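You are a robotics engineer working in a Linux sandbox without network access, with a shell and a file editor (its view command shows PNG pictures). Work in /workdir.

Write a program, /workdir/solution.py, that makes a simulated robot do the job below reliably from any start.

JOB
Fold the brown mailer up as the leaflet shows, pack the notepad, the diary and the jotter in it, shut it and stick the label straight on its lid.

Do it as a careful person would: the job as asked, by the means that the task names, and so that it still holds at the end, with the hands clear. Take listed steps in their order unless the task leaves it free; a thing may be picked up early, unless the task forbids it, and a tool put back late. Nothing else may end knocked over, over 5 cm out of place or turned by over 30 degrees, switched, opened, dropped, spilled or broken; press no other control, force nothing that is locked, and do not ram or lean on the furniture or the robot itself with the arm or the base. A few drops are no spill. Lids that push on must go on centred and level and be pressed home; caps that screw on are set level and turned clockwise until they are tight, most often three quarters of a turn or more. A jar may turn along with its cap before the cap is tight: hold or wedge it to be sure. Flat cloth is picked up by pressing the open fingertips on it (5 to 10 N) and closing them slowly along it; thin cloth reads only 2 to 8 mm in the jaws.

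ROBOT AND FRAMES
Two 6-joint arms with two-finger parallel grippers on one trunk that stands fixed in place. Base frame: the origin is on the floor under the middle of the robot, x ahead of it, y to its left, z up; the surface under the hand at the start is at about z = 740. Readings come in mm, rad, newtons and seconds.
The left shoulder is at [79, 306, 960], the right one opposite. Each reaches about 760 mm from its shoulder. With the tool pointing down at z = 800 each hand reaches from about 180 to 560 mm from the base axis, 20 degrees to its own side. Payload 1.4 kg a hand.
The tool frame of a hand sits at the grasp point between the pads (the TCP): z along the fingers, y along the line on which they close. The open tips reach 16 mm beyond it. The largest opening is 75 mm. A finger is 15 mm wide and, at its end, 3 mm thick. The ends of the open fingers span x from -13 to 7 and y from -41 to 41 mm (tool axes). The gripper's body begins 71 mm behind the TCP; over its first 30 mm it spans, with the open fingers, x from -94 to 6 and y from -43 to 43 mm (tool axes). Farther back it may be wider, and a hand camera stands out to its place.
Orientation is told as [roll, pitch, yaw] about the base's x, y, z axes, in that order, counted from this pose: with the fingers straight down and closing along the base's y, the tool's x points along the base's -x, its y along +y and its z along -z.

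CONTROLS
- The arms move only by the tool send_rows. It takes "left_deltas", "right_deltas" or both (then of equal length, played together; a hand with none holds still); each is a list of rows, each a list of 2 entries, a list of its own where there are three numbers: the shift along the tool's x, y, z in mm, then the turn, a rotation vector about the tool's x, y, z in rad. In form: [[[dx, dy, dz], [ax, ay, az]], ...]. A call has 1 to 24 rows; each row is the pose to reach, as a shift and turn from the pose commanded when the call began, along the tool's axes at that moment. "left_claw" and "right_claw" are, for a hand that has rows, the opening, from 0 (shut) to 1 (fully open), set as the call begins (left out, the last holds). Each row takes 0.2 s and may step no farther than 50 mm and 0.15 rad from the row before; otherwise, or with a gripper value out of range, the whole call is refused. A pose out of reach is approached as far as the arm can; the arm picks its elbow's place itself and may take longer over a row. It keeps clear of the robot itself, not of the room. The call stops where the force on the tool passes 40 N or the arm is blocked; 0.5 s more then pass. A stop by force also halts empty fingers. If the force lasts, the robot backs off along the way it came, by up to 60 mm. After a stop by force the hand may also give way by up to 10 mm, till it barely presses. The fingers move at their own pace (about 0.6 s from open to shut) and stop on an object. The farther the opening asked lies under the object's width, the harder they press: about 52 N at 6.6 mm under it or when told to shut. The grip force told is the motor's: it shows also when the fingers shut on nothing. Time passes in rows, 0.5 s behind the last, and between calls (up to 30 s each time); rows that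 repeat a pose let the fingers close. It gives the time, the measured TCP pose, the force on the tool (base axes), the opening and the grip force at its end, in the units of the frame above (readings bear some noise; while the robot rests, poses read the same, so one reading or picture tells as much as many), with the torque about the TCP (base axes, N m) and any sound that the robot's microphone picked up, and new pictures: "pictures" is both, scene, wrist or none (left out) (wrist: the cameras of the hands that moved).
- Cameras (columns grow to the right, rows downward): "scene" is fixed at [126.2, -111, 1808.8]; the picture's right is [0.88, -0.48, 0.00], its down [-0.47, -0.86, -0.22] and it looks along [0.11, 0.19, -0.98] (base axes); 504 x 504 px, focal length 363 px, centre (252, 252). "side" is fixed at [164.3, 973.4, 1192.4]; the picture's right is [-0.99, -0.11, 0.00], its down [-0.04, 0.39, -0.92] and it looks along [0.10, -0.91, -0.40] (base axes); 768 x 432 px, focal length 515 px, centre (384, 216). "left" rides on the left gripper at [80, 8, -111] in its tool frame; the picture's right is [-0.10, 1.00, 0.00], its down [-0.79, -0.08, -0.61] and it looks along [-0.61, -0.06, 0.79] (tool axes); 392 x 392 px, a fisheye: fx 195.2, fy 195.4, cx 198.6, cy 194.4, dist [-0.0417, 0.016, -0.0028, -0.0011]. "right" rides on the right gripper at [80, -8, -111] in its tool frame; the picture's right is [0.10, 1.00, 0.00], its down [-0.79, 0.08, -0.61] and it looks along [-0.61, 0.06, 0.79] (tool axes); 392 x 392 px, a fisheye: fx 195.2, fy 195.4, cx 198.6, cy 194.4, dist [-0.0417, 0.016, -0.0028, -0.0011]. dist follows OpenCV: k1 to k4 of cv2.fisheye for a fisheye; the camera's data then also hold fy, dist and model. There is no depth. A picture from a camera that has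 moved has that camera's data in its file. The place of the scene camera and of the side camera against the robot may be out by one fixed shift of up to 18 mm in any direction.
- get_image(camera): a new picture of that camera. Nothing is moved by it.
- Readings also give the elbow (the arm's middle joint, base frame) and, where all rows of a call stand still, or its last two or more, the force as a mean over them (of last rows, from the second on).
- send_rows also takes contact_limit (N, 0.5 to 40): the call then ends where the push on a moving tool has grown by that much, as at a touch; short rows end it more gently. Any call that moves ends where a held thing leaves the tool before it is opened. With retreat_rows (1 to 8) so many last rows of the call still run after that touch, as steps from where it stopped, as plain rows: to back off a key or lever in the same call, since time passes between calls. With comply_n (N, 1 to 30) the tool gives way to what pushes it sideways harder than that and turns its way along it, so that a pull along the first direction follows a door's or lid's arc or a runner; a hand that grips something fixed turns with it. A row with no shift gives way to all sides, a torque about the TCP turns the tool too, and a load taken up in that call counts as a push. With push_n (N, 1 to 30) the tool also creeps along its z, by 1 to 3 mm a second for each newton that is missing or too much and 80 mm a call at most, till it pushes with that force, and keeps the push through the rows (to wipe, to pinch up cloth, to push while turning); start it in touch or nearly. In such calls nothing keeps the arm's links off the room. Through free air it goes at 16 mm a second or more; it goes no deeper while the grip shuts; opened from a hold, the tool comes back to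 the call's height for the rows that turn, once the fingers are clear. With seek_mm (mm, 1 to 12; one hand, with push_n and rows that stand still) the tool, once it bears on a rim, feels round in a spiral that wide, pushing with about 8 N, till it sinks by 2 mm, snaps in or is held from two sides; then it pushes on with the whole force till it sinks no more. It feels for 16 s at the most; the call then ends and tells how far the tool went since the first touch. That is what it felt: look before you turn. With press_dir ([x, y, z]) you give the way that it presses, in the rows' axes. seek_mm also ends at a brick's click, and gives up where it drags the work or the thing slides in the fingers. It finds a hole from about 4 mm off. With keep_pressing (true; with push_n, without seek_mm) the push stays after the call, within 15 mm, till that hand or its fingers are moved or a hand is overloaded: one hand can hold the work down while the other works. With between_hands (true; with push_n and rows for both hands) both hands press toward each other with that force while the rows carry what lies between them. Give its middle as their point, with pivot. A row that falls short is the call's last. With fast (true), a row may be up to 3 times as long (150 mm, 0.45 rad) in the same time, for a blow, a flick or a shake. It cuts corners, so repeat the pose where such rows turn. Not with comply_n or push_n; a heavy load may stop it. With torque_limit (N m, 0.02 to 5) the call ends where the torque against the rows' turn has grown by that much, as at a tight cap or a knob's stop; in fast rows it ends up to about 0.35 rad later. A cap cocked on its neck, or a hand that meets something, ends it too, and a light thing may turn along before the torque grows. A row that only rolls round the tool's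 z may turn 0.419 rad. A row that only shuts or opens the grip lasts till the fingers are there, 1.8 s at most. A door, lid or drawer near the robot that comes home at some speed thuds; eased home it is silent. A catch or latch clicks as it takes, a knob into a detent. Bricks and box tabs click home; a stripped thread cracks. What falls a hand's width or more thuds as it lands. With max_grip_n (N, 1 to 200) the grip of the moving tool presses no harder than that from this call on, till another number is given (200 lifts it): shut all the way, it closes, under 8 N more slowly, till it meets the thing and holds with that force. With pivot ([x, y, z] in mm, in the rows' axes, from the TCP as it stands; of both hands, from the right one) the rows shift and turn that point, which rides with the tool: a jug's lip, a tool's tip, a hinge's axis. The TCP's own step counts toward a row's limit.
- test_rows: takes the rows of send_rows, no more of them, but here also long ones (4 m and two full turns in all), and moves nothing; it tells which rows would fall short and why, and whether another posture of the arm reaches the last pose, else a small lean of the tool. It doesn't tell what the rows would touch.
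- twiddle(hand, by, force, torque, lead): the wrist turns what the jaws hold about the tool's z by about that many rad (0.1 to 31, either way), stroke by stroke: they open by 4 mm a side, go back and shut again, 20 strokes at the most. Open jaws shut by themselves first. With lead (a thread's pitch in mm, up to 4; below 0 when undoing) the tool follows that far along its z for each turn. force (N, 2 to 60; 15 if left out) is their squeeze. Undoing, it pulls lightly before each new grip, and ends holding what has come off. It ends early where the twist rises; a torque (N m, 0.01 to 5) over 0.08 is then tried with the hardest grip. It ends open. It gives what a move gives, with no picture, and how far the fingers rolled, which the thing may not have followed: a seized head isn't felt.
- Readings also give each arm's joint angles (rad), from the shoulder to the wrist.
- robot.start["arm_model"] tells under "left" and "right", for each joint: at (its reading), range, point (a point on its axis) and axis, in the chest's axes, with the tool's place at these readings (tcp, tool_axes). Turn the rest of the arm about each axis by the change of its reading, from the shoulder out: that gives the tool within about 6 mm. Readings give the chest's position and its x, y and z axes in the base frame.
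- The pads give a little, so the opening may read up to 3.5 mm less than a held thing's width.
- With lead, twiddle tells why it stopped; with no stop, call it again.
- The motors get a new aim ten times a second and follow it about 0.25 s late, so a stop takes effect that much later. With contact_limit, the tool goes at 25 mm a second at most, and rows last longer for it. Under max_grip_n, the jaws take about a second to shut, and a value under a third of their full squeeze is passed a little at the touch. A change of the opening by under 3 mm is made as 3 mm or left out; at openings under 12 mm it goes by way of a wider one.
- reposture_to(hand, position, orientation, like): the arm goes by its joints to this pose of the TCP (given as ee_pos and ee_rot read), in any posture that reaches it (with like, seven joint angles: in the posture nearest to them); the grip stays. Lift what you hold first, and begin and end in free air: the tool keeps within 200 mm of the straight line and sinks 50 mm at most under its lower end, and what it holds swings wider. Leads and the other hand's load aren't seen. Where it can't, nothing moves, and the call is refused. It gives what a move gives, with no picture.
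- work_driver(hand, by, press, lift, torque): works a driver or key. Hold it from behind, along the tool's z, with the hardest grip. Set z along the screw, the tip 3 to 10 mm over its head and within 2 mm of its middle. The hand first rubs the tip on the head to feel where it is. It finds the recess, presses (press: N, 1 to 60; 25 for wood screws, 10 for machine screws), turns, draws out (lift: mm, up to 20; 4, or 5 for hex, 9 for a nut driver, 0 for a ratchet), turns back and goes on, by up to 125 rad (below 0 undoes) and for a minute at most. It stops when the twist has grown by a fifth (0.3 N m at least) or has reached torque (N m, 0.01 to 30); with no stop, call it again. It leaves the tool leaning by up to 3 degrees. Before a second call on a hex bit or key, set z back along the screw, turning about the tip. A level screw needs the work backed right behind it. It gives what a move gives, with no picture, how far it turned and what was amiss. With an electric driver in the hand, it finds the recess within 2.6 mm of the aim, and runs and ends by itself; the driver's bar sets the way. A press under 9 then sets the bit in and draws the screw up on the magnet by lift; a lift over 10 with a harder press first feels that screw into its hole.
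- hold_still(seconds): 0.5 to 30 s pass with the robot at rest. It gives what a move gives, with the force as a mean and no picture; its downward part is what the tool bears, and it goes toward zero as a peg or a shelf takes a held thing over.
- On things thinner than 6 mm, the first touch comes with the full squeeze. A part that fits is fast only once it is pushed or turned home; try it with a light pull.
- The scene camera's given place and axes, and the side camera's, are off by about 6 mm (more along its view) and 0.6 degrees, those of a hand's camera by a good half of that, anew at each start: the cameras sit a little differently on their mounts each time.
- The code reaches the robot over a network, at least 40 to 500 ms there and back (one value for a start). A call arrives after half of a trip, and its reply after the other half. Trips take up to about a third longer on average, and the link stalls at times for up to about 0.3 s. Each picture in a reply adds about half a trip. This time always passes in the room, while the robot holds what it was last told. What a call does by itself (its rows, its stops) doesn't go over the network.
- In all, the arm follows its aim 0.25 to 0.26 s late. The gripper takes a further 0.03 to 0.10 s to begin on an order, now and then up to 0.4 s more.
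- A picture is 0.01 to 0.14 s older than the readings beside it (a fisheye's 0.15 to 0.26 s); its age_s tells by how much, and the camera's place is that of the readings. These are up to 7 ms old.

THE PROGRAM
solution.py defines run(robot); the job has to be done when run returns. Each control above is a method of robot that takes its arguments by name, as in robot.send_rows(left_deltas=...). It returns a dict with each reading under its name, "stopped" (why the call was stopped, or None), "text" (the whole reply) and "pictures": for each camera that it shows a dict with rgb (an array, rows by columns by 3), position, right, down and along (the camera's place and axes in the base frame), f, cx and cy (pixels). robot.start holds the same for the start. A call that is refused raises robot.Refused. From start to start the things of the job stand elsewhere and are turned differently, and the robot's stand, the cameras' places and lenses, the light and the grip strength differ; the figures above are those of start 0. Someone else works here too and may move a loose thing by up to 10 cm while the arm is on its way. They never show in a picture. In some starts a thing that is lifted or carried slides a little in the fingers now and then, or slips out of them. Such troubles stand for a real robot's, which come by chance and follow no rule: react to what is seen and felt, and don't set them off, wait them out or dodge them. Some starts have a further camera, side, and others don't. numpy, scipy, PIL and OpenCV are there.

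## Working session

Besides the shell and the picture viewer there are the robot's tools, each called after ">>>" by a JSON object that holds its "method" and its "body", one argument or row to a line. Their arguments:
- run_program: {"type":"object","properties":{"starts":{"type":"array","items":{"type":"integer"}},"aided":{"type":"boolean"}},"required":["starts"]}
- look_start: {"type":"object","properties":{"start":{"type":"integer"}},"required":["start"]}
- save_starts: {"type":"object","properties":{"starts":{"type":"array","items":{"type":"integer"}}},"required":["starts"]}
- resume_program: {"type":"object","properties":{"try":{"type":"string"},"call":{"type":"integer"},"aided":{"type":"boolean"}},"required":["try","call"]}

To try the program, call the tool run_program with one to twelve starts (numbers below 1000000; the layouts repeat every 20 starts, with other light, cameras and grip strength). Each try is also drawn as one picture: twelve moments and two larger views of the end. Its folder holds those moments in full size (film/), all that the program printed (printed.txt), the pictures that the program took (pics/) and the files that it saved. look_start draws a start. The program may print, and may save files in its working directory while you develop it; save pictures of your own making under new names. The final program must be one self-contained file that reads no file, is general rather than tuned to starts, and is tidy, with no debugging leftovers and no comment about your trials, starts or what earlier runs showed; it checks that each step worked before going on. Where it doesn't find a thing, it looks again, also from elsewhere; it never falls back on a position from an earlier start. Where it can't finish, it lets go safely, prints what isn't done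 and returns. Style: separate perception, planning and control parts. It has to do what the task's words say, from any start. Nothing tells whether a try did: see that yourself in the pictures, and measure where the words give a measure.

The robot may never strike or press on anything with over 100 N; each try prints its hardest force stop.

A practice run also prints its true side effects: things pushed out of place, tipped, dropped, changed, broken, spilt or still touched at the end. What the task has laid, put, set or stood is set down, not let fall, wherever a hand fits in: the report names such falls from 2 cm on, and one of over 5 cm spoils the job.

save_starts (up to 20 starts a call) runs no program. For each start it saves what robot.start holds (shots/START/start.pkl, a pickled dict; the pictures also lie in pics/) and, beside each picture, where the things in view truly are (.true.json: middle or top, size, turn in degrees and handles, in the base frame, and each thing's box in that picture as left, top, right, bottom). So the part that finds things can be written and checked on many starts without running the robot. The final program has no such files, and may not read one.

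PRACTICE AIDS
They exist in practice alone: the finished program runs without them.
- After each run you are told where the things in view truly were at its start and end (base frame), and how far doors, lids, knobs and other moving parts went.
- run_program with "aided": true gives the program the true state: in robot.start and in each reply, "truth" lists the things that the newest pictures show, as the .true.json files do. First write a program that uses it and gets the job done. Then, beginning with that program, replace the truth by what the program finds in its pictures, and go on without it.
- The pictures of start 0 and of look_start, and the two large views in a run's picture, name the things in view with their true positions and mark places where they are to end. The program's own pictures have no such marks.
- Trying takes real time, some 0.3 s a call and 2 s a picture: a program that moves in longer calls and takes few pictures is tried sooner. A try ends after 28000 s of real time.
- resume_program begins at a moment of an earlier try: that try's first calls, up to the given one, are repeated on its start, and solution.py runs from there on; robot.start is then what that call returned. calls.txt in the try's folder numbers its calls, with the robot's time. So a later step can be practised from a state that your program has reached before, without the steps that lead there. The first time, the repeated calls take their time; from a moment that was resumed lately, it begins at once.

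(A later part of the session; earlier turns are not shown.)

```bash
cd /workdir && ./ov 138
```

```text
## 138_start32
 [416] swing_lid_down/shut: stopped in row 11 (right hand): the held thing left the tool; the commanded pose is now the measured one
 [430] rect sight (-1.7,-0.0,-0.0) drop 1.28 ('true', ([-2., 0., 0.]))
 hold 50 -15 1 station [351. -4.] -4 label [ 350. -398.] -30
 left way 0
 [460] rect align (-5.4,3.0,0.0) drop 0.86 ('true', ([-6., 5., -0.]))
 left way 0
 BLOCKED the right hand falls short travel/step_aside
Trying again: the right hand falls short.
 BLOCKED the left hand falls short back_off/start_over
 BLOCKED the right hand falls short back_off/start_over
 BLOCKED the right hand falls short travel/step_aside
Trying again: the right hand falls short.
 BLOCKED the left hand falls short back_off/start_over
 BLOCKED the right hand falls short back_off/start_over
 BLOCKED the right hand falls short travel/step_aside
EXC Blocked the right hand falls short [('stick', 2209), ('dab', 2301), ('step_aside', 1441), ('travel', 1438)]
## 138_start33
 [395] rect sight (-3.0,-1.4,-0.5) drop 1.31 ('true', ([-2., 0., 0.]))
 hold 35 0 1 station [355. -7.] 4 label [ 397. -308.] 20
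 left way 0
 [426] rect align (-3.0,0.2,0.0) drop 0.82 ('true', ([-6., 1., -0.]))
 left way 1
 [464] rect inspect (1.5,-0.5,0.8) drop 1.00 ('true', ([-1., -2., -1.]))
== done @464 cpu 98
 label (([ 1., -22., 59.]), (0.4), 2)
## 138_start34
Trying again: the right wall does not click into the floor.
 [327] lift_off/fold_right_wall: stopped in row 10 (right hand): the held thing left the tool; the commanded pose is now the measured one
 BLOCKED stopped in row 10 (right hand): the held thing left the tool; the comm lift_off/fold_right_wall
Trying again: stopped in row 10 (right hand): the held thing left the tool; the commanded pose is now the measured one.
 BLOCKED the left hand falls short back_off/start_over
 BLOCKED the left hand falls short travel/fold_right_wall
EXC Blocked the left hand falls short [('fold_right_wall', 1604), ('travel', 1438)]
## 138_start35
 [372] swing_lid_down/shut: stopped in row 8 (right hand): the held thing left the tool; the commanded pose is now the measured one
 [386] rect sight (-1.8,-0.7,2.7) drop 1.53 ('true', ([-3., 1., 0.]))
 hold 50 0 1 station [357. -7.] 2 label [ 517. -265.] 3
 left way 0
 [443] rect align (-2.9,2.8,0.2) drop 0.90 ('true', ([-2., 4., -0.]))
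 left way 0
 [480] rect inspect (5.2,-1.5,0.1) drop 1.00 ('true', ([ 4., -1., -1.]))
== done @480 cpu 92
 label (([ 6., -21., 59.]), (-0.5), 2)
## 138_start36
 BLOCKED the left hand cannot reach [418. -12. 864.] pinch_lid/fold_flaps
 BLOCKED the left hand cannot reach [416. -12. 864.] pinch_lid/fold_flaps
 BLOCKED the left hand cannot reach [417. -12. 864.] pinch_lid/fold_flaps
Trying again: the lid is not caught.
 BLOCKED the left hand cannot reach [417. -11. 864.] pinch_lid/fold_flaps
 BLOCKED the left hand cannot reach [417. -11. 864.] pinch_lid/fold_flaps
 BLOCKED the left hand cannot reach [417. -11. 864.] pinch_lid/fold_flaps
Trying again: the lid is not caught.
 BLOCKED the left hand cannot reach [417. -11. 864.] pinch_lid/fold_flaps
 BLOCKED the left hand cannot reach [416. -11. 864.] pinch_lid/fold_flaps
 BLOCKED the left hand cannot reach [416. -11. 864.] pinch_lid/fold_flaps
EXC Failed the lid is not caught [('fold_flaps', 2076)]
## 138_start37
 [70] slide_one jotter [618. 412.] 117 moved 217 err -1,2,0
 [86] slide_one jotter [616. 421.] 118 moved 208 err -2,1,1
 [102] slide_one jotter [593. 452.] 118 moved 171 err -1,0,1
 [444] swing_lid_down/shut: stopped in row 17 (right hand): the held thing left the tool; the commanded pose is now the measured one
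 [458] rect sight (-4.8,-4.1,32.1) drop 1.35 ('true', ([-7., -5., 0.]))
 hold 50 0 1 station [350. 9.] -4 label [ 417. -222.] -7
 left way 0
 [496] rect align (-9.9,5.2,0.3) drop 0.91 ('true', ([-7., 5., -2.]))
 left way 0
 [533] rect inspect (4.9,-1.7,0.1) drop 0.93 ('true', ([ 5., -2., -1.]))
== done @533 cpu 105
 label (([ 7., -22., 59.]), (0.4), 2)
## 138_start38
 [376] swing_lid_down/shut: stopped in row 9 (right hand): the held thing left the tool; the commanded pose is now the measured one
 [390] rect sight (-2.9,-4.2,-0.6) drop 1.01 ('true', ([ 1., -1., 0.]))
 [393] rect sight (1.8,-0.7,0.2) drop 1.32 ('true', ([ 1., -1., 0.]))
 hold 50 -15 1 station [355. -5.] 2 label [ 605. -321.] 30
 left way 0
 [431] rect align (-7.0,-0.9,-0.3) drop 0.86 ('true', ([-6., -0., -1.]))
 left way 0
 [468] rect inspect (4.9,-2.3,0.2) drop 1.00 ('true', ([ 4., -3., -1.]))
== done @468 cpu 91
 label (([ 6., -23., 59.]), (1.0), 2)
## 138_start39
 [57] slide_one jotter [537. 341.] 88 moved 281 err 1,3,-1
Trying again: the right wall does not click into the floor.
 BLOCKED the left hand falls short take_lid/fold_right_wall
 BLOCKED the right hand falls short fold_right_wall
Trying again: the right hand falls short.
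 BLOCKED the right hand falls short back_off/start_over
 BLOCKED the right hand falls short press/hold
EXC Blocked the right hand falls short [('fold_right_wall', 1601), ('hold_floor', 1839), ('hold', 1369), ('press', 1365)]
## 138_start41
 [83] slide_one notepad [582. 148.] 18 moved 278 err 4,0,1
 [99] slide_one notepad [584. 166.] 18 moved 261 err 3,-0,1
 [115] slide_one notepad [585. 166.] 18 moved 261 err 3,-0,1
 [131] slide_one notepad [590. 207.] 17 moved 223 err 3,0,-0
 [147] slide_one notepad [591. 213.] 17 moved 218 err 3,0,-0
 [155] slide/slide_one: stopped in row 12 (left hand): the force on the tool passed its limit at 40 N (the readings are from after the stop); the commanded pose is now th
 BLOCKED stopped in row 12 (left hand): the force on the tool passed its limit slide/slide_one
 [160] slide_one notepad [601. 233.] 17 moved 202 err 2,1,0
 [176] slide_one notepad [609. 240.] 16 moved 199 err 3,0,-0
 [192] slide_one notepad [612. 240.] 16 moved 200 err 2,1,-0
Trying again: the books cannot be got out of the way.
 [215] slide_one notepad [620. 247.] 16 moved 198 err 3,0,0
 [231] slide_one notepad [632. 263.] 16 moved 190 err 3,1,0
 [247] slide_one notepad [643. 274.] 16 moved 189 err 2,0,-1
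 [263] slide_one notepad [645. 274.] 15 moved 190 err 3,0,-2
 [279] slide_one notepad [648. 274.] 17 moved 192 err 3,1,-1
 [295] slide_one notepad [656. 303.] 17 moved 176 err 2,0,-1
 [308] slide_one notepad [543. 406.] 17 moved 23 err 3,-1,-1
 BLOCKED the left hand falls short stow/pack
 BLOCKED the left hand cannot reach [427. -31. 864.] pinch_lid/fold_flaps
 BLOCKED the left hand cannot reach [426. -32. 864.] pinch_lid/fold_flaps
 BLOCKED the left hand cannot reach [427. -32. 864.] pinch_lid/fold_flaps
## 138_start43
 [394] rect sight (-0.7,-1.3,1.2) drop 1.26 ('true', ([-2., 0., 0.]))
 [401] rect sight (-0.3,-2.1,1.3) drop 1.26 ('true', ([-2., 0., 0.]))
 [408] rect sight (0.3,-1.6,1.5) drop 1.27 ('true', ([-2., 0., 0.]))
 [429] rect sight (-0.2,-2.3,-1.3) drop 1.27 ('true', ([-2., 0., 0.]))
 hold 35 45 -1 station [391. 44.] 15 label [ 241. -224.] 35
 BLOCKED the right hand falls short travel/take
 BLOCKED the right hand falls short back_off/put_back
Trying again: the right hand falls short.
 BLOCKED the right hand falls short back_off/start_over
 [447] rect sight (1.0,-0.7,-1.2) drop 1.25 ('true', ([-2., 0., 0.]))
 hold 35 45 -1 station [390. 45.] 15 label [ 241. -222.] 35
 left way 0
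 [465] rect align (3.4,1.7,-3.1) drop 0.63 ('true', ([-6., 2., 2.]))
 left way 0
 [502] rect inspect (-8.7,7.0,1.7) drop 1.00 ('true', ([-12., 6., -1.]))
== done @502 cpu 94
 label (([-10., -14., 59.]), (2.4), 2)
## 138_start47
 [62] slide/slide_one: stopped in row 16 (left hand): the force on the tool passed its limit at 40 N (the readings are from after the stop); the commanded pose is now the
 BLOCKED stopped in row 16 (left hand): the force on the tool passed its limit slide/slide_one
 [67] slide_one diary [432. 257.] 116 moved 253 err 1,-0,-1
 [75] slide/slide_one: stopped in row 17 (left hand): the force on the tool passed its limit at 40 N (the readings are from after the stop); the commanded pose is now the
 BLOCKED stopped in row 17 (left hand): the force on the tool passed its limit slide/slide_one
 [80] slide_one diary [441. 261.] 118 moved 247 err 1,-0,1
 [88] slide/slide_one: stopped in row 14 (left hand): the force on the tool passed its limit at 41 N (the readings are from after the stop); the commanded pose is now the
 BLOCKED stopped in row 14 (left hand): the force on the tool passed its limit slide/slide_one
 [93] slide_one diary [441. 262.] 118 moved 247 err 2,1,2
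 [101] slide/slide_one: stopped in row 14 (left hand): the force on the tool passed its limit at 41 N (the readings are from after the stop); the commanded pose is now th
 BLOCKED stopped in row 14 (left hand): the force on the tool passed its limit slide/slide_one
 [106] slide_one diary [440. 261.] 117 moved 248 err 2,0,1
 [114] slide/slide_one: stopped in row 14 (left hand): the force on the tool passed its limit at 41 N (the readings are from after the stop); the commanded pose is now th
 BLOCKED stopped in row 14 (left hand): the force on the tool passed its limit slide/slide_one
 [119] slide_one diary [439. 261.] 115 moved 248 err 2,-0,-1
 [127] slide/slide_one: stopped in row 12 (left hand): the force on the tool passed its limit at 40 N (the readings are from after the stop); the commanded pose is now th
 BLOCKED stopped in row 12 (left hand): the force on the tool passed its limit slide/slide_one
 [132] slide_one diary [439. 260.] 115 moved 248 err 1,1,0
 [140] slide/slide_one: stopped in row 12 (left hand): the force on the tool passed its limit at 40 N (the readings are from after the stop); the commanded pose is now th
 BLOCKED stopped in row 12 (left hand): the force on the tool passed its limit slide/slide_one
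 [145] slide_one diary [447. 263.] 115 moved 245 err 1,1,0
 [153] slide/slide_one: stopped in row 12 (left hand): the force on the tool passed its limit at 40 N (the readings are from after the stop); the commanded pose is now th
## 138_start50
 BLOCKED the right hand falls short click_home/lock_side
Trying again: the right hand falls short.
 BLOCKED the right hand falls short back_off/start_over
Trying again: the lid is not caught.
 BLOCKED the right hand falls short press/hold
EXC Blocked the right hand falls short [('fold_right_wall', 1601), ('hold_floor', 1839), ('hold', 1369), ('press', 1365)]
```

```bash
cd /workdir && wc -l src/*.py && cat src/a_geometry.py src/b_arm.py && cat src/e_planning.py
```

```text
   193 src/a_geometry.py
   150 src/b_arm.py
   204 src/c_vision.py
   306 src/d_scene.py
   263 src/e_planning.py
   195 src/f_control.py
   230 src/g_worker.py
   396 src/h_folder.py
   131 src/i_packer.py
   120 src/j_lid.py
   130 src/k_label.py
    47 src/l_run.py
  2365 total
"""Fold a roll-end mailer, pack three books into it, shut it and label it.

Lengths are in mm and angles in degrees unless a name says otherwise.  The
mailer's frame has its origin under the middle of the floor panel, u toward
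the lid, v to the left and z up.
"""
import re
from contextlib import suppress
from itertools import product

import cv2
import numpy as np
from scipy import ndimage, sparse
from scipy.optimize import least_squares, minimize
from scipy.sparse.csgraph import dijkstra
from scipy.spatial.transform import Rotation

# =============================================================================
# Geometry
# =============================================================================

TABLE_Z = 740.0
HANDS = LEFT, RIGHT = "left", "right"
SIDE = {"left": 1, "right": -1}
OTHER = {"left": "right", "right": "left"}
TOOL_DOWN = np.diag([-1.0, 1.0, -1.0])


def vec(*a):
    return np.array(a, float)


def unit(v):
    return np.asarray(v, float) / np.linalg.norm(v)


def rot(w):
    """Rotation matrix of a rotation vector (rad)."""
    x, y, z = w
    angle = (x * x + y * y + z * z) ** 0.5
    if angle < 1e-12:
        return np.eye(3)
    k = np.array([[0, -z, y], [z, 0, -x], [-y, x, 0]]) / angle
    return np.eye(3) + np.sin(angle) * k + (1 - np.cos(angle)) * (k @ k)


def rotvec(matrix):
    return Rotation.from_matrix(matrix).as_rotvec()


def rx(deg):
    return rot((np.radians(deg), 0, 0))


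def ry(deg):
    return rot((0, np.radians(deg), 0))


def rz(deg):
    return rot((0, 0, np.radians(deg)))


def wrap(deg, period=360.0):
    return (deg + period / 2) % period - period / 2


class Pose:
    """A rigid motion: a rotation R, then a shift p."""

    def __init__(self, p=(0, 0, 0), R=None):
        self.p = np.array(p, float)
        self.R = np.eye(3) if R is None else R

    def __matmul__(self, other):
        return Pose(self.p + self.R @ other.p, self.R @ other.R)

    def __call__(self, points):
        return np.asarray(points, float) @ self.R.T + self.p

    def inv(self):
        return Pose(-self.R.T @ self.p, self.R.T)

    def shifted(self, d):
        return Pose(self.p + d, self.R)

    def toward(self, other, share):
        turn = rotvec(self.R.T @ other.R)
        return Pose(self.p + share * (other.p - self.p), self.R @ rot(share * turn))

    def gap(self, other):
        """Distance (mm) and angle (rad) to another pose."""
        return np.linalg.norm(other.p - self.p), np.linalg.norm(rotvec(self.R.T @ other.R))

    @property
    def yaw(self):
        return np.degrees(np.arctan2(self.R[1, 0], self.R[0, 0]))


def on_table(x, y, yaw):
    return Pose((x, y, TABLE_Z), rz(yaw))


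def about(point, R):
    """A turn about an axis through a point."""
    return Pose(point - R @ point, R)


# ---- The die-cut blank ------------------------------------------------------

CARD = 3.0


def arc(u, v, radius, start, end, n=6):
    return [(u + radius * np.cos(a), v + radius * np.sin(a)) for a in np.radians(np.linspace(start, end, n))]


def both_sides(half):
    return half + [(u, -v) for u, v in reversed(half)]


def die_cut():
    """name -> (parent, a point of its crease, the crease's axis, outline), parents first."""
    panels = {
        "floor": (None, None, None, both_sides([(-59, 108.2), (59, 108.2)])),
        "front": ("floor", (-59, 0), (0, 1),
                  both_sides([(-106.5, 0.01), (-107.8, 5), (-111.5, 8.7), (-116.5, 10), (-116.5, 105), (-59, 105)])),
        "back": ("floor", (59, 0), (0, -1), both_sides([(59, 105), (117, 105)])),
        "lid": ("back", (117, 0), (0, -1), both_sides([(117, 97.5), (231, 97.5)])),
        "tuck": ("lid", (231, 0), (0, -1), both_sides([(231, 92.5)] + arc(263.5, 72.5, 20, 90, 0))),
    }
    ear = [(61.5, 105), (61.5, 155), (65, 159.5), (100, 159.5), (114, 135), (115, 105)]
    flaps = {
        "front ear": ("front", 105, [(-u, v) for u, v in ear]),
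        "back ear": ("back", 105, ear),
        "outer": ("floor", 108.2, [(-59, 108.2), (-59, 166.3), (59, 166.3), (59, 108.2)]),
        "top": ("outer", 166.3, [(-56, 166.3), (-56, 173.2), (56, 173.2), (56, 166.3)]),
        "inner": ("top", 173.2, [(-56, 173.2), (-53, 228.5), (53, 228.5), (56, 173.2)]),
        "wing": ("lid", 97.5, [(119.5, 97.5), (125, 113), (135, 126), (150, 137), (169, 146), (207.5, 146),
                               (225, 97.5)]),
    }
    for hand, s in SIDE.items():
        for name, (parent, v, outline) in flaps.items():
            parent = f"{hand} {parent}" if parent in flaps else parent
            panels[f"{hand} {name}"] = (parent, (0, s * v), (s, 0), [(a, s * b) for a, b in outline])
    return panels


PANELS = die_cut()
CREASES = [name for name in PANELS if name != "floor"]
LOCKED_SIDE = {"front ear": 90.0, "back ear": 90.0, "outer": 90.0, "top": 82.0, "inner": 98.0}


def panel_poses(folds, floor=Pose()):
    """Where each panel's flat coordinates go at these crease angles."""
    poses = {}
    for name, (parent, point, axis, _) in PANELS.items():
        if parent is None:
            poses[name] = floor
            continue
        poses[name] = poses[parent]
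        if folds.get(name):
            R, pivot = rot(np.radians(folds[name]) * vec(*axis, 0)), vec(*point, CARD / 2)
            poses[name] = poses[parent] @ Pose(pivot - R @ pivot, R)
    return poses


def rectangle(size):
    return np.asarray(size[:2]) / 2 * np.array([(1, 1), (-1, 1), (-1, -1), (1, -1)])


def laid(pose, points):
    """Points of a pose's xy plane in the base frame."""
    return np.asarray(points, float) @ pose.R[:, :2].T + pose.p


def outline_samples(outline, spacing):
    """Points along a polygon, with the outward normal at each."""
    corners = np.array(outline, float)
    following = np.roll(corners, -1, 0)
    sense = np.sign(np.sum(corners[:, 0] * following[:, 1] - corners[:, 1] * following[:, 0]))
    points, normals = [], []
    for a, b in zip(corners, following):
        length = np.linalg.norm(b - a)
        count = int(round(length / spacing))
        for i in range(count):
            points.append(a + (b - a) * (i + 0.5) / count)
            normals.append(sense * vec(b[1] - a[1], a[0] - b[0]) / length)
    return np.array(points), np.array(normals)


def tipped(box, tilt):
    """The mailer's pose when its floor is raised by tilt about the back crease."""
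    return box @ about(vec(59, 0, 0), ry(tilt))


# =============================================================================
# The arm's model
# =============================================================================

JOINTS = [0, 1, 3, 4, 5, 6]                                  # the third listed joint is a dummy
STIFFNESS = vec(80, 80, 80, 12, 12, 12)                      # N m / rad
FRICTION = np.radians([0.26, 0.75, 0.55, 0.42, 0.44, 0.40])  # how far a moving joint trails its aim
JOINT_MARGIN = vec(0.03, 0.03, 0.25, 0.03, 0.03, 0.03)       # rad kept from the ends of the ranges
ELBOW_BENT = 0.7                                             # rad; a straighter arm strays from its readings
TIP = vec(2, 0, 16)                                          # the shut fingertips in the tool's frame
FULL_OPENING = 75.0
NO_FORCE = (0, 0, 0)


def camera_mount(hand):
    s = SIDE[hand]
    axes = np.column_stack([(-0.097 * s, 0.9953, 0), (-0.7875, -0.0767 * s, -0.6115), (-0.6086, -0.0595 * s, 0.7913)])
    return Pose((80.3, 7.9 * s, -111.3), Rotation.from_matrix(axes).as_matrix())


def nudge(x):
    """A small rigid motion from three shifts and three turns."""
    return Pose(x[:3], rot(np.radians(x[3:6])))


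class ArmModel:
    """Kinematics of one arm, as its motors tell it and, after calibration, as it truly is.

    errors: joint offsets (6), camera mount (6), arm base (6), sag under gravity (5).
    """

    ERROR_MEAN = np.r_[np.zeros(16), -0.8, 0, 0.05, 0.04, 0.25, 0.5, 0.4]
    ERROR_SIGMA = np.r_[[1.5] * 6, [3.0] * 3, [0.4] * 3, [4.0] * 3, 1.0, 1.5, 0.5, 0.03, 0.05, 0.15, 0.4, 0.3]

    def __init__(self, start, hand):
        model = start["arm_model"][hand]
        chest = Pose(start["chest position"], np.array(start["chest axes"], float).T)
        self.at = np.array(model["at"])[JOINTS]
        self.low, self.high = np.array(model["range"])[JOINTS].T
        self.points = chest(np.array(model["point"])[JOINTS])
        self.axes = np.array([unit(a) for a in np.array(model["axis"])[JOINTS]]) @ chest.R.T
        self.home = chest @ Pose(model["tcp"], Rotation.from_matrix(np.array(model["tool_axes"]).T).as_matrix())
        self.mount = camera_mount(hand)
        self.errors = self.ERROR_MEAN.copy()

    def chain(self, q):
        """The tool's pose, and a point on and the direction of each joint's axis."""
        R, shift = np.eye(3), np.zeros(3)
        points, axes = np.empty((6, 3)), np.empty((6, 3))
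        for i in range(6):
            points[i], axes[i] = R @ self.points[i] + shift, R @ self.axes[i]
            R = R @ rot(self.axes[i] * (q[i] - self.at[i]))
            shift = points[i] - R @ self.points[i]
        return Pose(shift, R) @ self.home, points, axes

    def told(self, q):
        return self.chain(q)[0]

    def gravity_torque(self, q):
        tool, points, axes = self.chain(q)
        centres = np.array([points[0], (points[1] + points[2]) / 2, (points[2] + points[3]) / 2,
                            points[4], points[5], tool((-40, 0, -85))])
        weights = np.triu(np.ones((6, 6))) * vec(0, 1.3, 1.0, 0.45, 0.4, 0.7) * 9.81e-3
        lever = weights @ centres - weights.sum(1)[:, None] * points
        return lever[:, 0] * axes[:, 1] - lever[:, 1] * axes[:, 0]

    def true(self, q, errors=None, torque=None):
        e = self.errors if errors is None else errors
        torque = self.gravity_torque(q) if torque is None else torque
        sag = np.r_[0, e[18:22] * torque[1:5], e[22] * np.tanh(torque[5] / 0.05)]
        base = Pose(self.points[0]) @ nudge(e[12:18]) @ Pose(-self.points[0])
        return base @ self.told(q + np.radians(e[:6] + sag))

    def camera(self, q, errors=None, torque=None):
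        e = self.errors if errors is None else errors
        return self.true(q, e, torque) @ self.mount @ nudge(e[6:12])

    def solve(self, target, seed, forward=None, margin=0.0, point=(0, 0, 0), weight=200.0):
        """Joint angles that bring the tool nearest to a pose; a turn of one rad counts as `weight` mm at `point`."""
        q, low, high = np.array(seed, float), self.low + margin, self.high - margin
        for _ in range(40):
            tool, points, axes = self.chain(q)
            now = forward(q) if forward else tool
            miss = np.r_[target(point) - now(point), weight * rotvec(target.R @ now.R.T)]
            J = np.hstack([np.cross(axes, tool(point) - points), weight * axes]).T
            for _ in range(3):
                step = J.T @ np.linalg.solve(J @ J.T + 25 * np.eye(6), miss)
                at_limit = (q <= low) & (step < 0) | (q >= high) & (step > 0)
                if not at_limit.any():
                    break
                J = J * ~at_limit
            if np.abs(step).max() < 1e-4:
                break
            q = np.clip(q + step * min(1.0, 0.4 / np.abs(step).max()), low, high)
        return q

    def follow(self, aim, seed, leeway):
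        """Joint angles for an aim, the hand turned by up to `leeway` (rad) if need be; None if there are none."""
        for weight in (200.0, 30.0):
            q = self.solve(aim.pose, seed, self.true, JOINT_MARGIN, aim.point, weight)
            shift, turn = Pose(self.true(q)(aim.point), self.true(q).R).gap(Pose(aim.place, aim.R))
            if shift < (0.3 if weight > 100 else 2.0) and turn < leeway:
                return q
        return None

    def reach(self, aim, leeway=0.03):
        """The same, from whichever posture it takes."""
        heading = np.arctan2(*(aim.place - self.points[0])[1::-1])
        seeds = [self.solve(aim.pose, (heading, 0.4, 1.6, 1.0, 1.57, roll), margin=JOINT_MARGIN) for roll in (-1.0, 1.0)]
        return self.follow(aim, min(seeds, key=lambda q: np.dot(self.told(q).gap(aim.pose), (1, 200))), leeway)

    def give(self, q, aim):
        """How far the soft joints must be aimed beyond q to exert the aim's force."""
        tool, points, axes = self.chain(q)
        return np.cross(axes, tool(aim.point) - points) @ aim.force * 1e-3 / STIFFNESS


def hand_axes(yaw=0.0, forward=0.0, left=0.0):
    """The tool turned by yaw about the vertical, its fingers then swung forward and to the left."""
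    swing = np.radians(vec(left, -forward, 0))
    return rot(swing) @ rz(yaw) @ TOOL_DOWN


def fingertip(opening):
    """The tip of the finger on the tool's +y side (-y for a negative opening)."""
    return TIP + (0, opening / 2, 0)


class Aim:
    """Where a point of the tool shall be, how the tool is turned, and what force it shall exert there."""

    def __init__(self, place, R, force=NO_FORCE, point=TIP):
        self.place, self.force, self.point = (np.array(a, float) for a in (place, force, point))
        self.R = R

    @property
    def pose(self):
        return Pose(self.place - self.R @ self.point, self.R)

    def toward(self, other, share):
        here = Pose(self.pose(other.point), self.R).toward(Pose(other.place, other.R), share)
        return Aim(here.p, here.R, self.force + share * (other.force - self.force), other.point)

    def shifted(self, d, force=None):
        return Aim(self.place + d, self.R, self.force if force is None else force, self.point)

    def relaxed(self):
        return self.shifted(0, NO_FORCE)


# =============================================================================
# Planning
# =============================================================================

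class Block:
    """A box-shaped part of space, by the pose of its middle and its size."""

    def __init__(self, pose, size):
        self.inverse, self.half = pose.inv(), np.asarray(size) / 2

    def distance(self, points):
        """How far each point is outside it; negative inside."""
        beyond = np.abs(self.inverse(points)) - self.half
        return np.linalg.norm(beyond.clip(0), axis=-1) + beyond.max(-1).clip(max=0)


def patch(near, far, right, left):
    """A rectangle of table in the mailer's frame, with all that is above it."""
    return Block(Pose(((near + far) / 2, (right + left) / 2, 0)), (far - near, left - right, 2000))


ROBOT_PLATE = Block(Pose((0, 0, 830)), (330, 900, 60))
BLANK_PATCHES = [patch(-117, 117, -160, 160), patch(-59, 59, -231, 231), patch(117, 231, -146, 146),
                 patch(231, 284, -92, 92)]
# Where the left hand comes lower than a book's top, and where the right hand comes lower than the feeder's.
SPATULA_PATCHES = [patch(60, 240, 0, 215)]
FOLDING_PATCHES = [patch(-120, 0, -160, 0), patch(-85, 0, -200, 0), patch(-55, 25, -283, 0), patch(0, 195, -252, 0)]
BOX_PATCHES = [patch(-70, 120, -160, 0)]


def footprint(pose, size):
    return laid(pose, outline_samples(rectangle(size), 12.0)[0])


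def clearance(patches, poses, points):
    """How far a set of points (or each of many sets) stays from patches that ride through these poses."""
    return np.min([p.distance(pose.inv()(points)).min(-1) for pose in poses for p in patches], axis=0)


def sweep(*poses):
    return [a.toward(b, share) for a, b in zip(poses, poses[1:]) for share in np.linspace(0, 1, 6)]


def hand_points(opening):
    """Points on the gripper and its camera, in the tool's frame."""
    finger = ((5, 16, 3), (-9, 16, 3), (5, 0, 8), (-20, 0, 8), (-40, -20, 13), (-65, -40, 19), (-94, -55, 23), (5, -55, 23))
    points = [(x, side * (opening / 2 + y), z) for x, z, thick in finger for y in (0, thick) for side in (1, -1)]
    points += [(x, y, z) for x in (-94, -44, 6) for y in (-43, 43) for z in (-71, -88)]
    points += [(x, y, z) for x in (-75, -17) for y in (-25, 25) for z in (-140, -190)]
    points += [(x, y, z) for x in (68, 103) for y in (-26, 26) for z in (-100, -136)]
    return np.array(points, float)


def feasible(model, aims, opening, obstacles=(), margin=4.0):
    """Whether the arm can take all these aims, its hand clear of the robot and of the obstacles."""
    points = np.vstack([aim.pose(hand_points(opening)) for aim in aims])
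    return (min(block.distance(points).min() for block in (ROBOT_PLATE, *obstacles)) > margin
            and all(q is not None and q[2] > ELBOW_BENT for q in map(model.reach, aims)))


def plan_press(model, hand, places):
    """How to turn a hand so that its fingertips can press on each of these places; None if it cannot."""
    for yaw, forward, inward in ((0, 5, 10), (0, 25, 10), (0, 45, 5), (0, 58, 10), (-80, 0, 15), (-80, -15, 15)):
        R = hand_axes(SIDE[hand] * yaw, forward, -SIDE[hand] * inward)
        if feasible(model, [Aim(place + (0, 0, z), R) for place in places for z in (0, 50)], 0):
            return R
    return None


class Stations:
    """Where the mailer stands for each stage: in easy reach of both hands and clear of the feeder and the leaflet."""

    def __init__(self, scene):
        self.feeder, self.table = footprint(scene.feeder, FEEDER), scene.table
        self.folding = self._beside_feeder(390, 5, FOLDING_PATCHES, 150)
        self.rolling = self._beside_feeder(400, -3, BOX_PATCHES, 80)
        self.packing = self._beside_feeder(360, 0, BOX_PATCHES, 80)
        for x in range(335, 304, -5):
            self.raising = self._beside_feeder(x, 5, BLANK_PATCHES, 130, self.folding)
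            if self._far_room([self.raising]) > 12:
                break

    def _beside_feeder(self, x, yaw, patches, limit, then=None):
        for y in range(0, limit + 1, 5):
            pose = on_table(x, y, yaw)
            if clearance(patches, sweep(pose, then or pose), self.feeder) > 12:
                break
        return pose

    def _far_room(self, poses):
        edge = np.linspace((284, -92), (284, 92), 9)
        return min(self.table.room(laid(pose, edge)).min() for pose in poses)

    def route(self, blank):
        """The poses through which the flat blank is slid to where its walls are raised."""
        def cost(via):
            poses = sweep(blank, via, self.raising)
            tight = max(14 - clearance(BLANK_PATCHES, poses[1:], self.feeder), 0) + max(8 - self._far_room(poses[1:]), 0)
            return 10 * tight + np.linalg.norm(via.p - middle.p) + 2 * abs(via.yaw - middle.yaw)

        middle = blank.toward(self.raising, 0.5)
        return [min((on_table(*middle.p[:2] + (dx, dy), yaw) for dx in (0, -25) for dy in (0, 25, 50)
                     for yaw in (middle.yaw, blank.yaw, self.raising.yaw)), key=cost), self.raising]

    def room_for_books(self, blank, points):
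        """How far sets of points are from all that the mailer and the hands will pass over."""
        poses = sweep(blank, *self.route(blank), self.folding, self.rolling)
        return np.minimum(clearance(BLANK_PATCHES, poses, points),
                          clearance(SPATULA_PATCHES, [self.raising, self.folding], points))


# ---- Books -------------------------------------------------------------------

BOOK_GRIP = TIP - (5, 0, 0)


def book_block(pose):
    return Block(pose @ Pose((0, 0, -BOOK[2] / 2)), BOOK)


def clearance_of(blocks, outlines):
    """How far the outline of a book's top (or each of many) is from these books."""
    return np.min([block.distance(outlines - (0, 0, BOOK[2] / 2)).min(-1) for block in blocks], axis=0, initial=999)


def book_aim(book, lean, height, force=NO_FORCE):
    """The hand astride a book's middle, its fingertips this high over the book's underside."""
    return Aim(book((0, 0, height - BOOK[2])), book.R @ hand_axes(0, lean, 0), force, BOOK_GRIP)


def plan_grasp(model, book, others):
    """The book's pose, turned the way the hand takes it, and the hand's lean; None if it cannot be taken there."""
    turns = sorted((book @ Pose(R=rz(turn)) for turn in (0, 180)), key=lambda pose: abs(wrap(pose.yaw + 45)))
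    for lean in (10, 0, 20):
        for pose in turns:
            aims = [book_aim(pose, lean, height) for height in (4, 50, 110)]
            if feasible(model, aims, FULL_OPENING, map(book_block, others)):
                return pose, lean
    return None


def cheapest_ways(tolls, start):
    """From one cell of a grid to each other: the least sum of tolls, and the cell passed last on that way."""
    cells = np.arange(tolls.size).reshape(tolls.shape)
    pairs = ((cells[1:], cells[:-1], 1), (cells[:, 1:], cells[:, :-1], 1),
             (cells[1:, 1:], cells[:-1, :-1], 2 ** 0.5), (cells[1:, :-1], cells[:-1, 1:], 2 ** 0.5))
    a, b, lengths = np.hstack([[a.ravel(), b.ravel(), np.full(a.size, length)] for a, b, length in pairs])
    a, b = a.astype(int), b.astype(int)
    graph = sparse.csr_matrix((lengths * (tolls.flat[a] + tolls.flat[b]) / 2, (a, b)), shape=(tolls.size,) * 2)
    return dijkstra(graph, directed=False, indices=start, return_predecessors=True)


def plan_slide(model, book, others, table, room):
    """A way to slide a book to where it is out of the way and easy to take: its places, the hand's turn, its cost.

    room(points, at_goal) tells how far sets of points are from what must stay free, at the goal or on the way.
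    """
    grid = table_grid(12, (200, 700), (60, 640), book.p[2])
    places = grid.reshape(-1, 3)
    outlines = places[:, None] + footprint(book, BOOK) - book.p
    apart = clearance_of(map(book_block, others), outlines)
    on_table_by = table.room(outlines).min(1)
    tight = (18 - apart).clip(0) + (10 - room(outlines, False)).clip(0) + (10 - on_table_by).clip(0)
    start = np.linalg.norm(places - book.p, axis=1).argmin()
    costs, before = cheapest_ways((12 + 4 * tight).reshape(grid.shape[:2]), start)
    lacking = (24 - room(outlines, True)).clip(0)
    costs += 8 * lacking ** 2 + 20 * (25 - on_table_by).clip(0) + 10 * (36 - apart).clip(0)
    easy = (places[:, 0] > 270) & (np.linalg.norm(places - model.points[0], axis=1) < 510)
    for i in np.flatnonzero(easy)[np.argsort(costs[easy])][:60]:
        if all(plan_grasp(model, Pose(places[i] + (dx, 0, 0), book.R), others) for dx in (-8, 8)):
            way = [i]
            while way[0] != start:
                way.insert(0, before[way[0]])
            way = np.vstack([ndimage.uniform_filter1d(places[way], 3, axis=0, mode="nearest")[1:-1], places[i]])
            R = plan_press(model, LEFT, (book.p, *way[::-6]))
            if R is not None:
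                return way, R, costs[i] - np.linalg.norm(places[i] - book.p)
    return None


def choose_slide(model, books, wanted, table, room):
    """Which book to slide next, its way and the hand's turn: a wanted one, or first another that bars its way."""
    def plan(name, free):
        return plan_slide(model, books[name], [pose for other, pose in books.items() if other != name], table, free)

    def off_way(points, at_goal):
        return np.minimum(room(points, True), clearance_of(lane, points)) if at_goal else room(points, False)

    plans = {name: found for name in wanted if (found := plan(name, room))}
    if not plans:
        return None, None, None
    name = min(plans, key=lambda n: plans[n][2])
    lane = [book_block(Pose(place, books[name].R)) for place in plans[name][0][::-2]]
    for other in books:
        if other != name and clearance_of(lane, footprint(books[other], BOOK)) < 4 and (found := plan(other, off_way)):
            if np.linalg.norm(found[0][-1] - books[other].p) > 20:
                return other, *found[:2]
    return name, *plans[name][:2]


# ---- Label -------------------------------------------------------------------

LABEL_PLACE = Pose((2, -20, 60))        # the label's middle on the shut lid, as the leaflet shows it


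class LabelHold:
    """A way for the right hand to hold the label's near end between its pads.

    The pads' plane is tilted from the vertical; within it the fingers are swung sideways, either finger below.
    """

    PINCH = -31.0           # where the fingertips are, along the label from its middle
    DROOP = 6.5             # how much the label sags from the pads' plane

    def __init__(self, tilt, swing, flip):
        self.tilt, self.swing, self.flip = tilt, swing, flip
        length, slope = LABEL[0] / 2 - self.PINCH, np.radians(90 - tilt)
        self.landing = vec(LABEL[0] / 2 + 3 - length * np.cos(slope), 3 + length * np.sin(slope))

    def aim(self, label, along, up, opening=0.0):
        """The lower fingertip at this place on the middle line of a label that lies at this pose."""
        R = label.R @ ry(-self.tilt) @ rx(self.swing) @ hand_axes(90 * self.flip)
        return Aim(label((along, 0, up)), R, point=fingertip(self.flip * opening))

    def over(self, label, height):
        """The label's far end this high over where it is to land."""
        return self.aim(label, *self.landing + (0, height))

    def descent(self, label):
        return [self.aim(label, *place) for place in np.linspace(self.landing, (self.PINCH + 1, 7), 4)]

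    def carried(self, tool):
        """The pose of the label as it stands out from the fingers of a hand at this pose."""
        R = tool.R @ self.aim(Pose(), 0, 0).R.T @ ry(90 - self.tilt + self.DROOP)
        return Pose(tool(TIP), R) @ Pose((-self.PINCH, 0, 0))

    def taking(self, label):
        return [self.aim(label, *place, 40) for place in ((-62, 40), (-58, -16), (self.PINCH, -16), (-42, 75))]

    def laying(self, box):
        label = box @ LABEL_PLACE
        return [self.over(label, 33), *self.descent(label), self.aim(label, -72, 10, 14), self.aim(label, -62, 80, 14)]


def label_holds(model, scene):
    """The holds in which the label can be taken from its feeder, the flattest and straightest first."""
    feeder = Block(scene.feeder, FEEDER)
    holds = [LabelHold(tilt, swing, flip) for tilt in (50, 42, 35) for swing in range(-45, 46, 15) for flip in (1, -1)]
    for hold in sorted(holds, key=lambda hold: abs(hold.swing) - 2 * hold.tilt):
        aims = hold.taking(scene.label)
        if feeder.distance(aims[2].pose(hand_points(40))[2:]).min() > -3 and feasible(model, aims, 40):
            yield hold


def label_stations(scene):
    """Where the shut mailer may be slid to be labelled, the nearest first."""
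    box, feeder = scene.box, footprint(scene.feeder, FEEDER)
    moves = [on_table(x, box.p[1] + dy, yaw) for x in (360, 395, 430) for dy in (0, 50, 100, -50, -100)
             for yaw in (0, 15, 30, 45, -20)]
    moves.sort(key=lambda pose: np.dot(box.gap(pose), (1, 300)))
    return [pose for pose in moves if clearance([patch(-62, 62, -110, 110)], sweep(box, pose)[1:], feeder) > 20]
```

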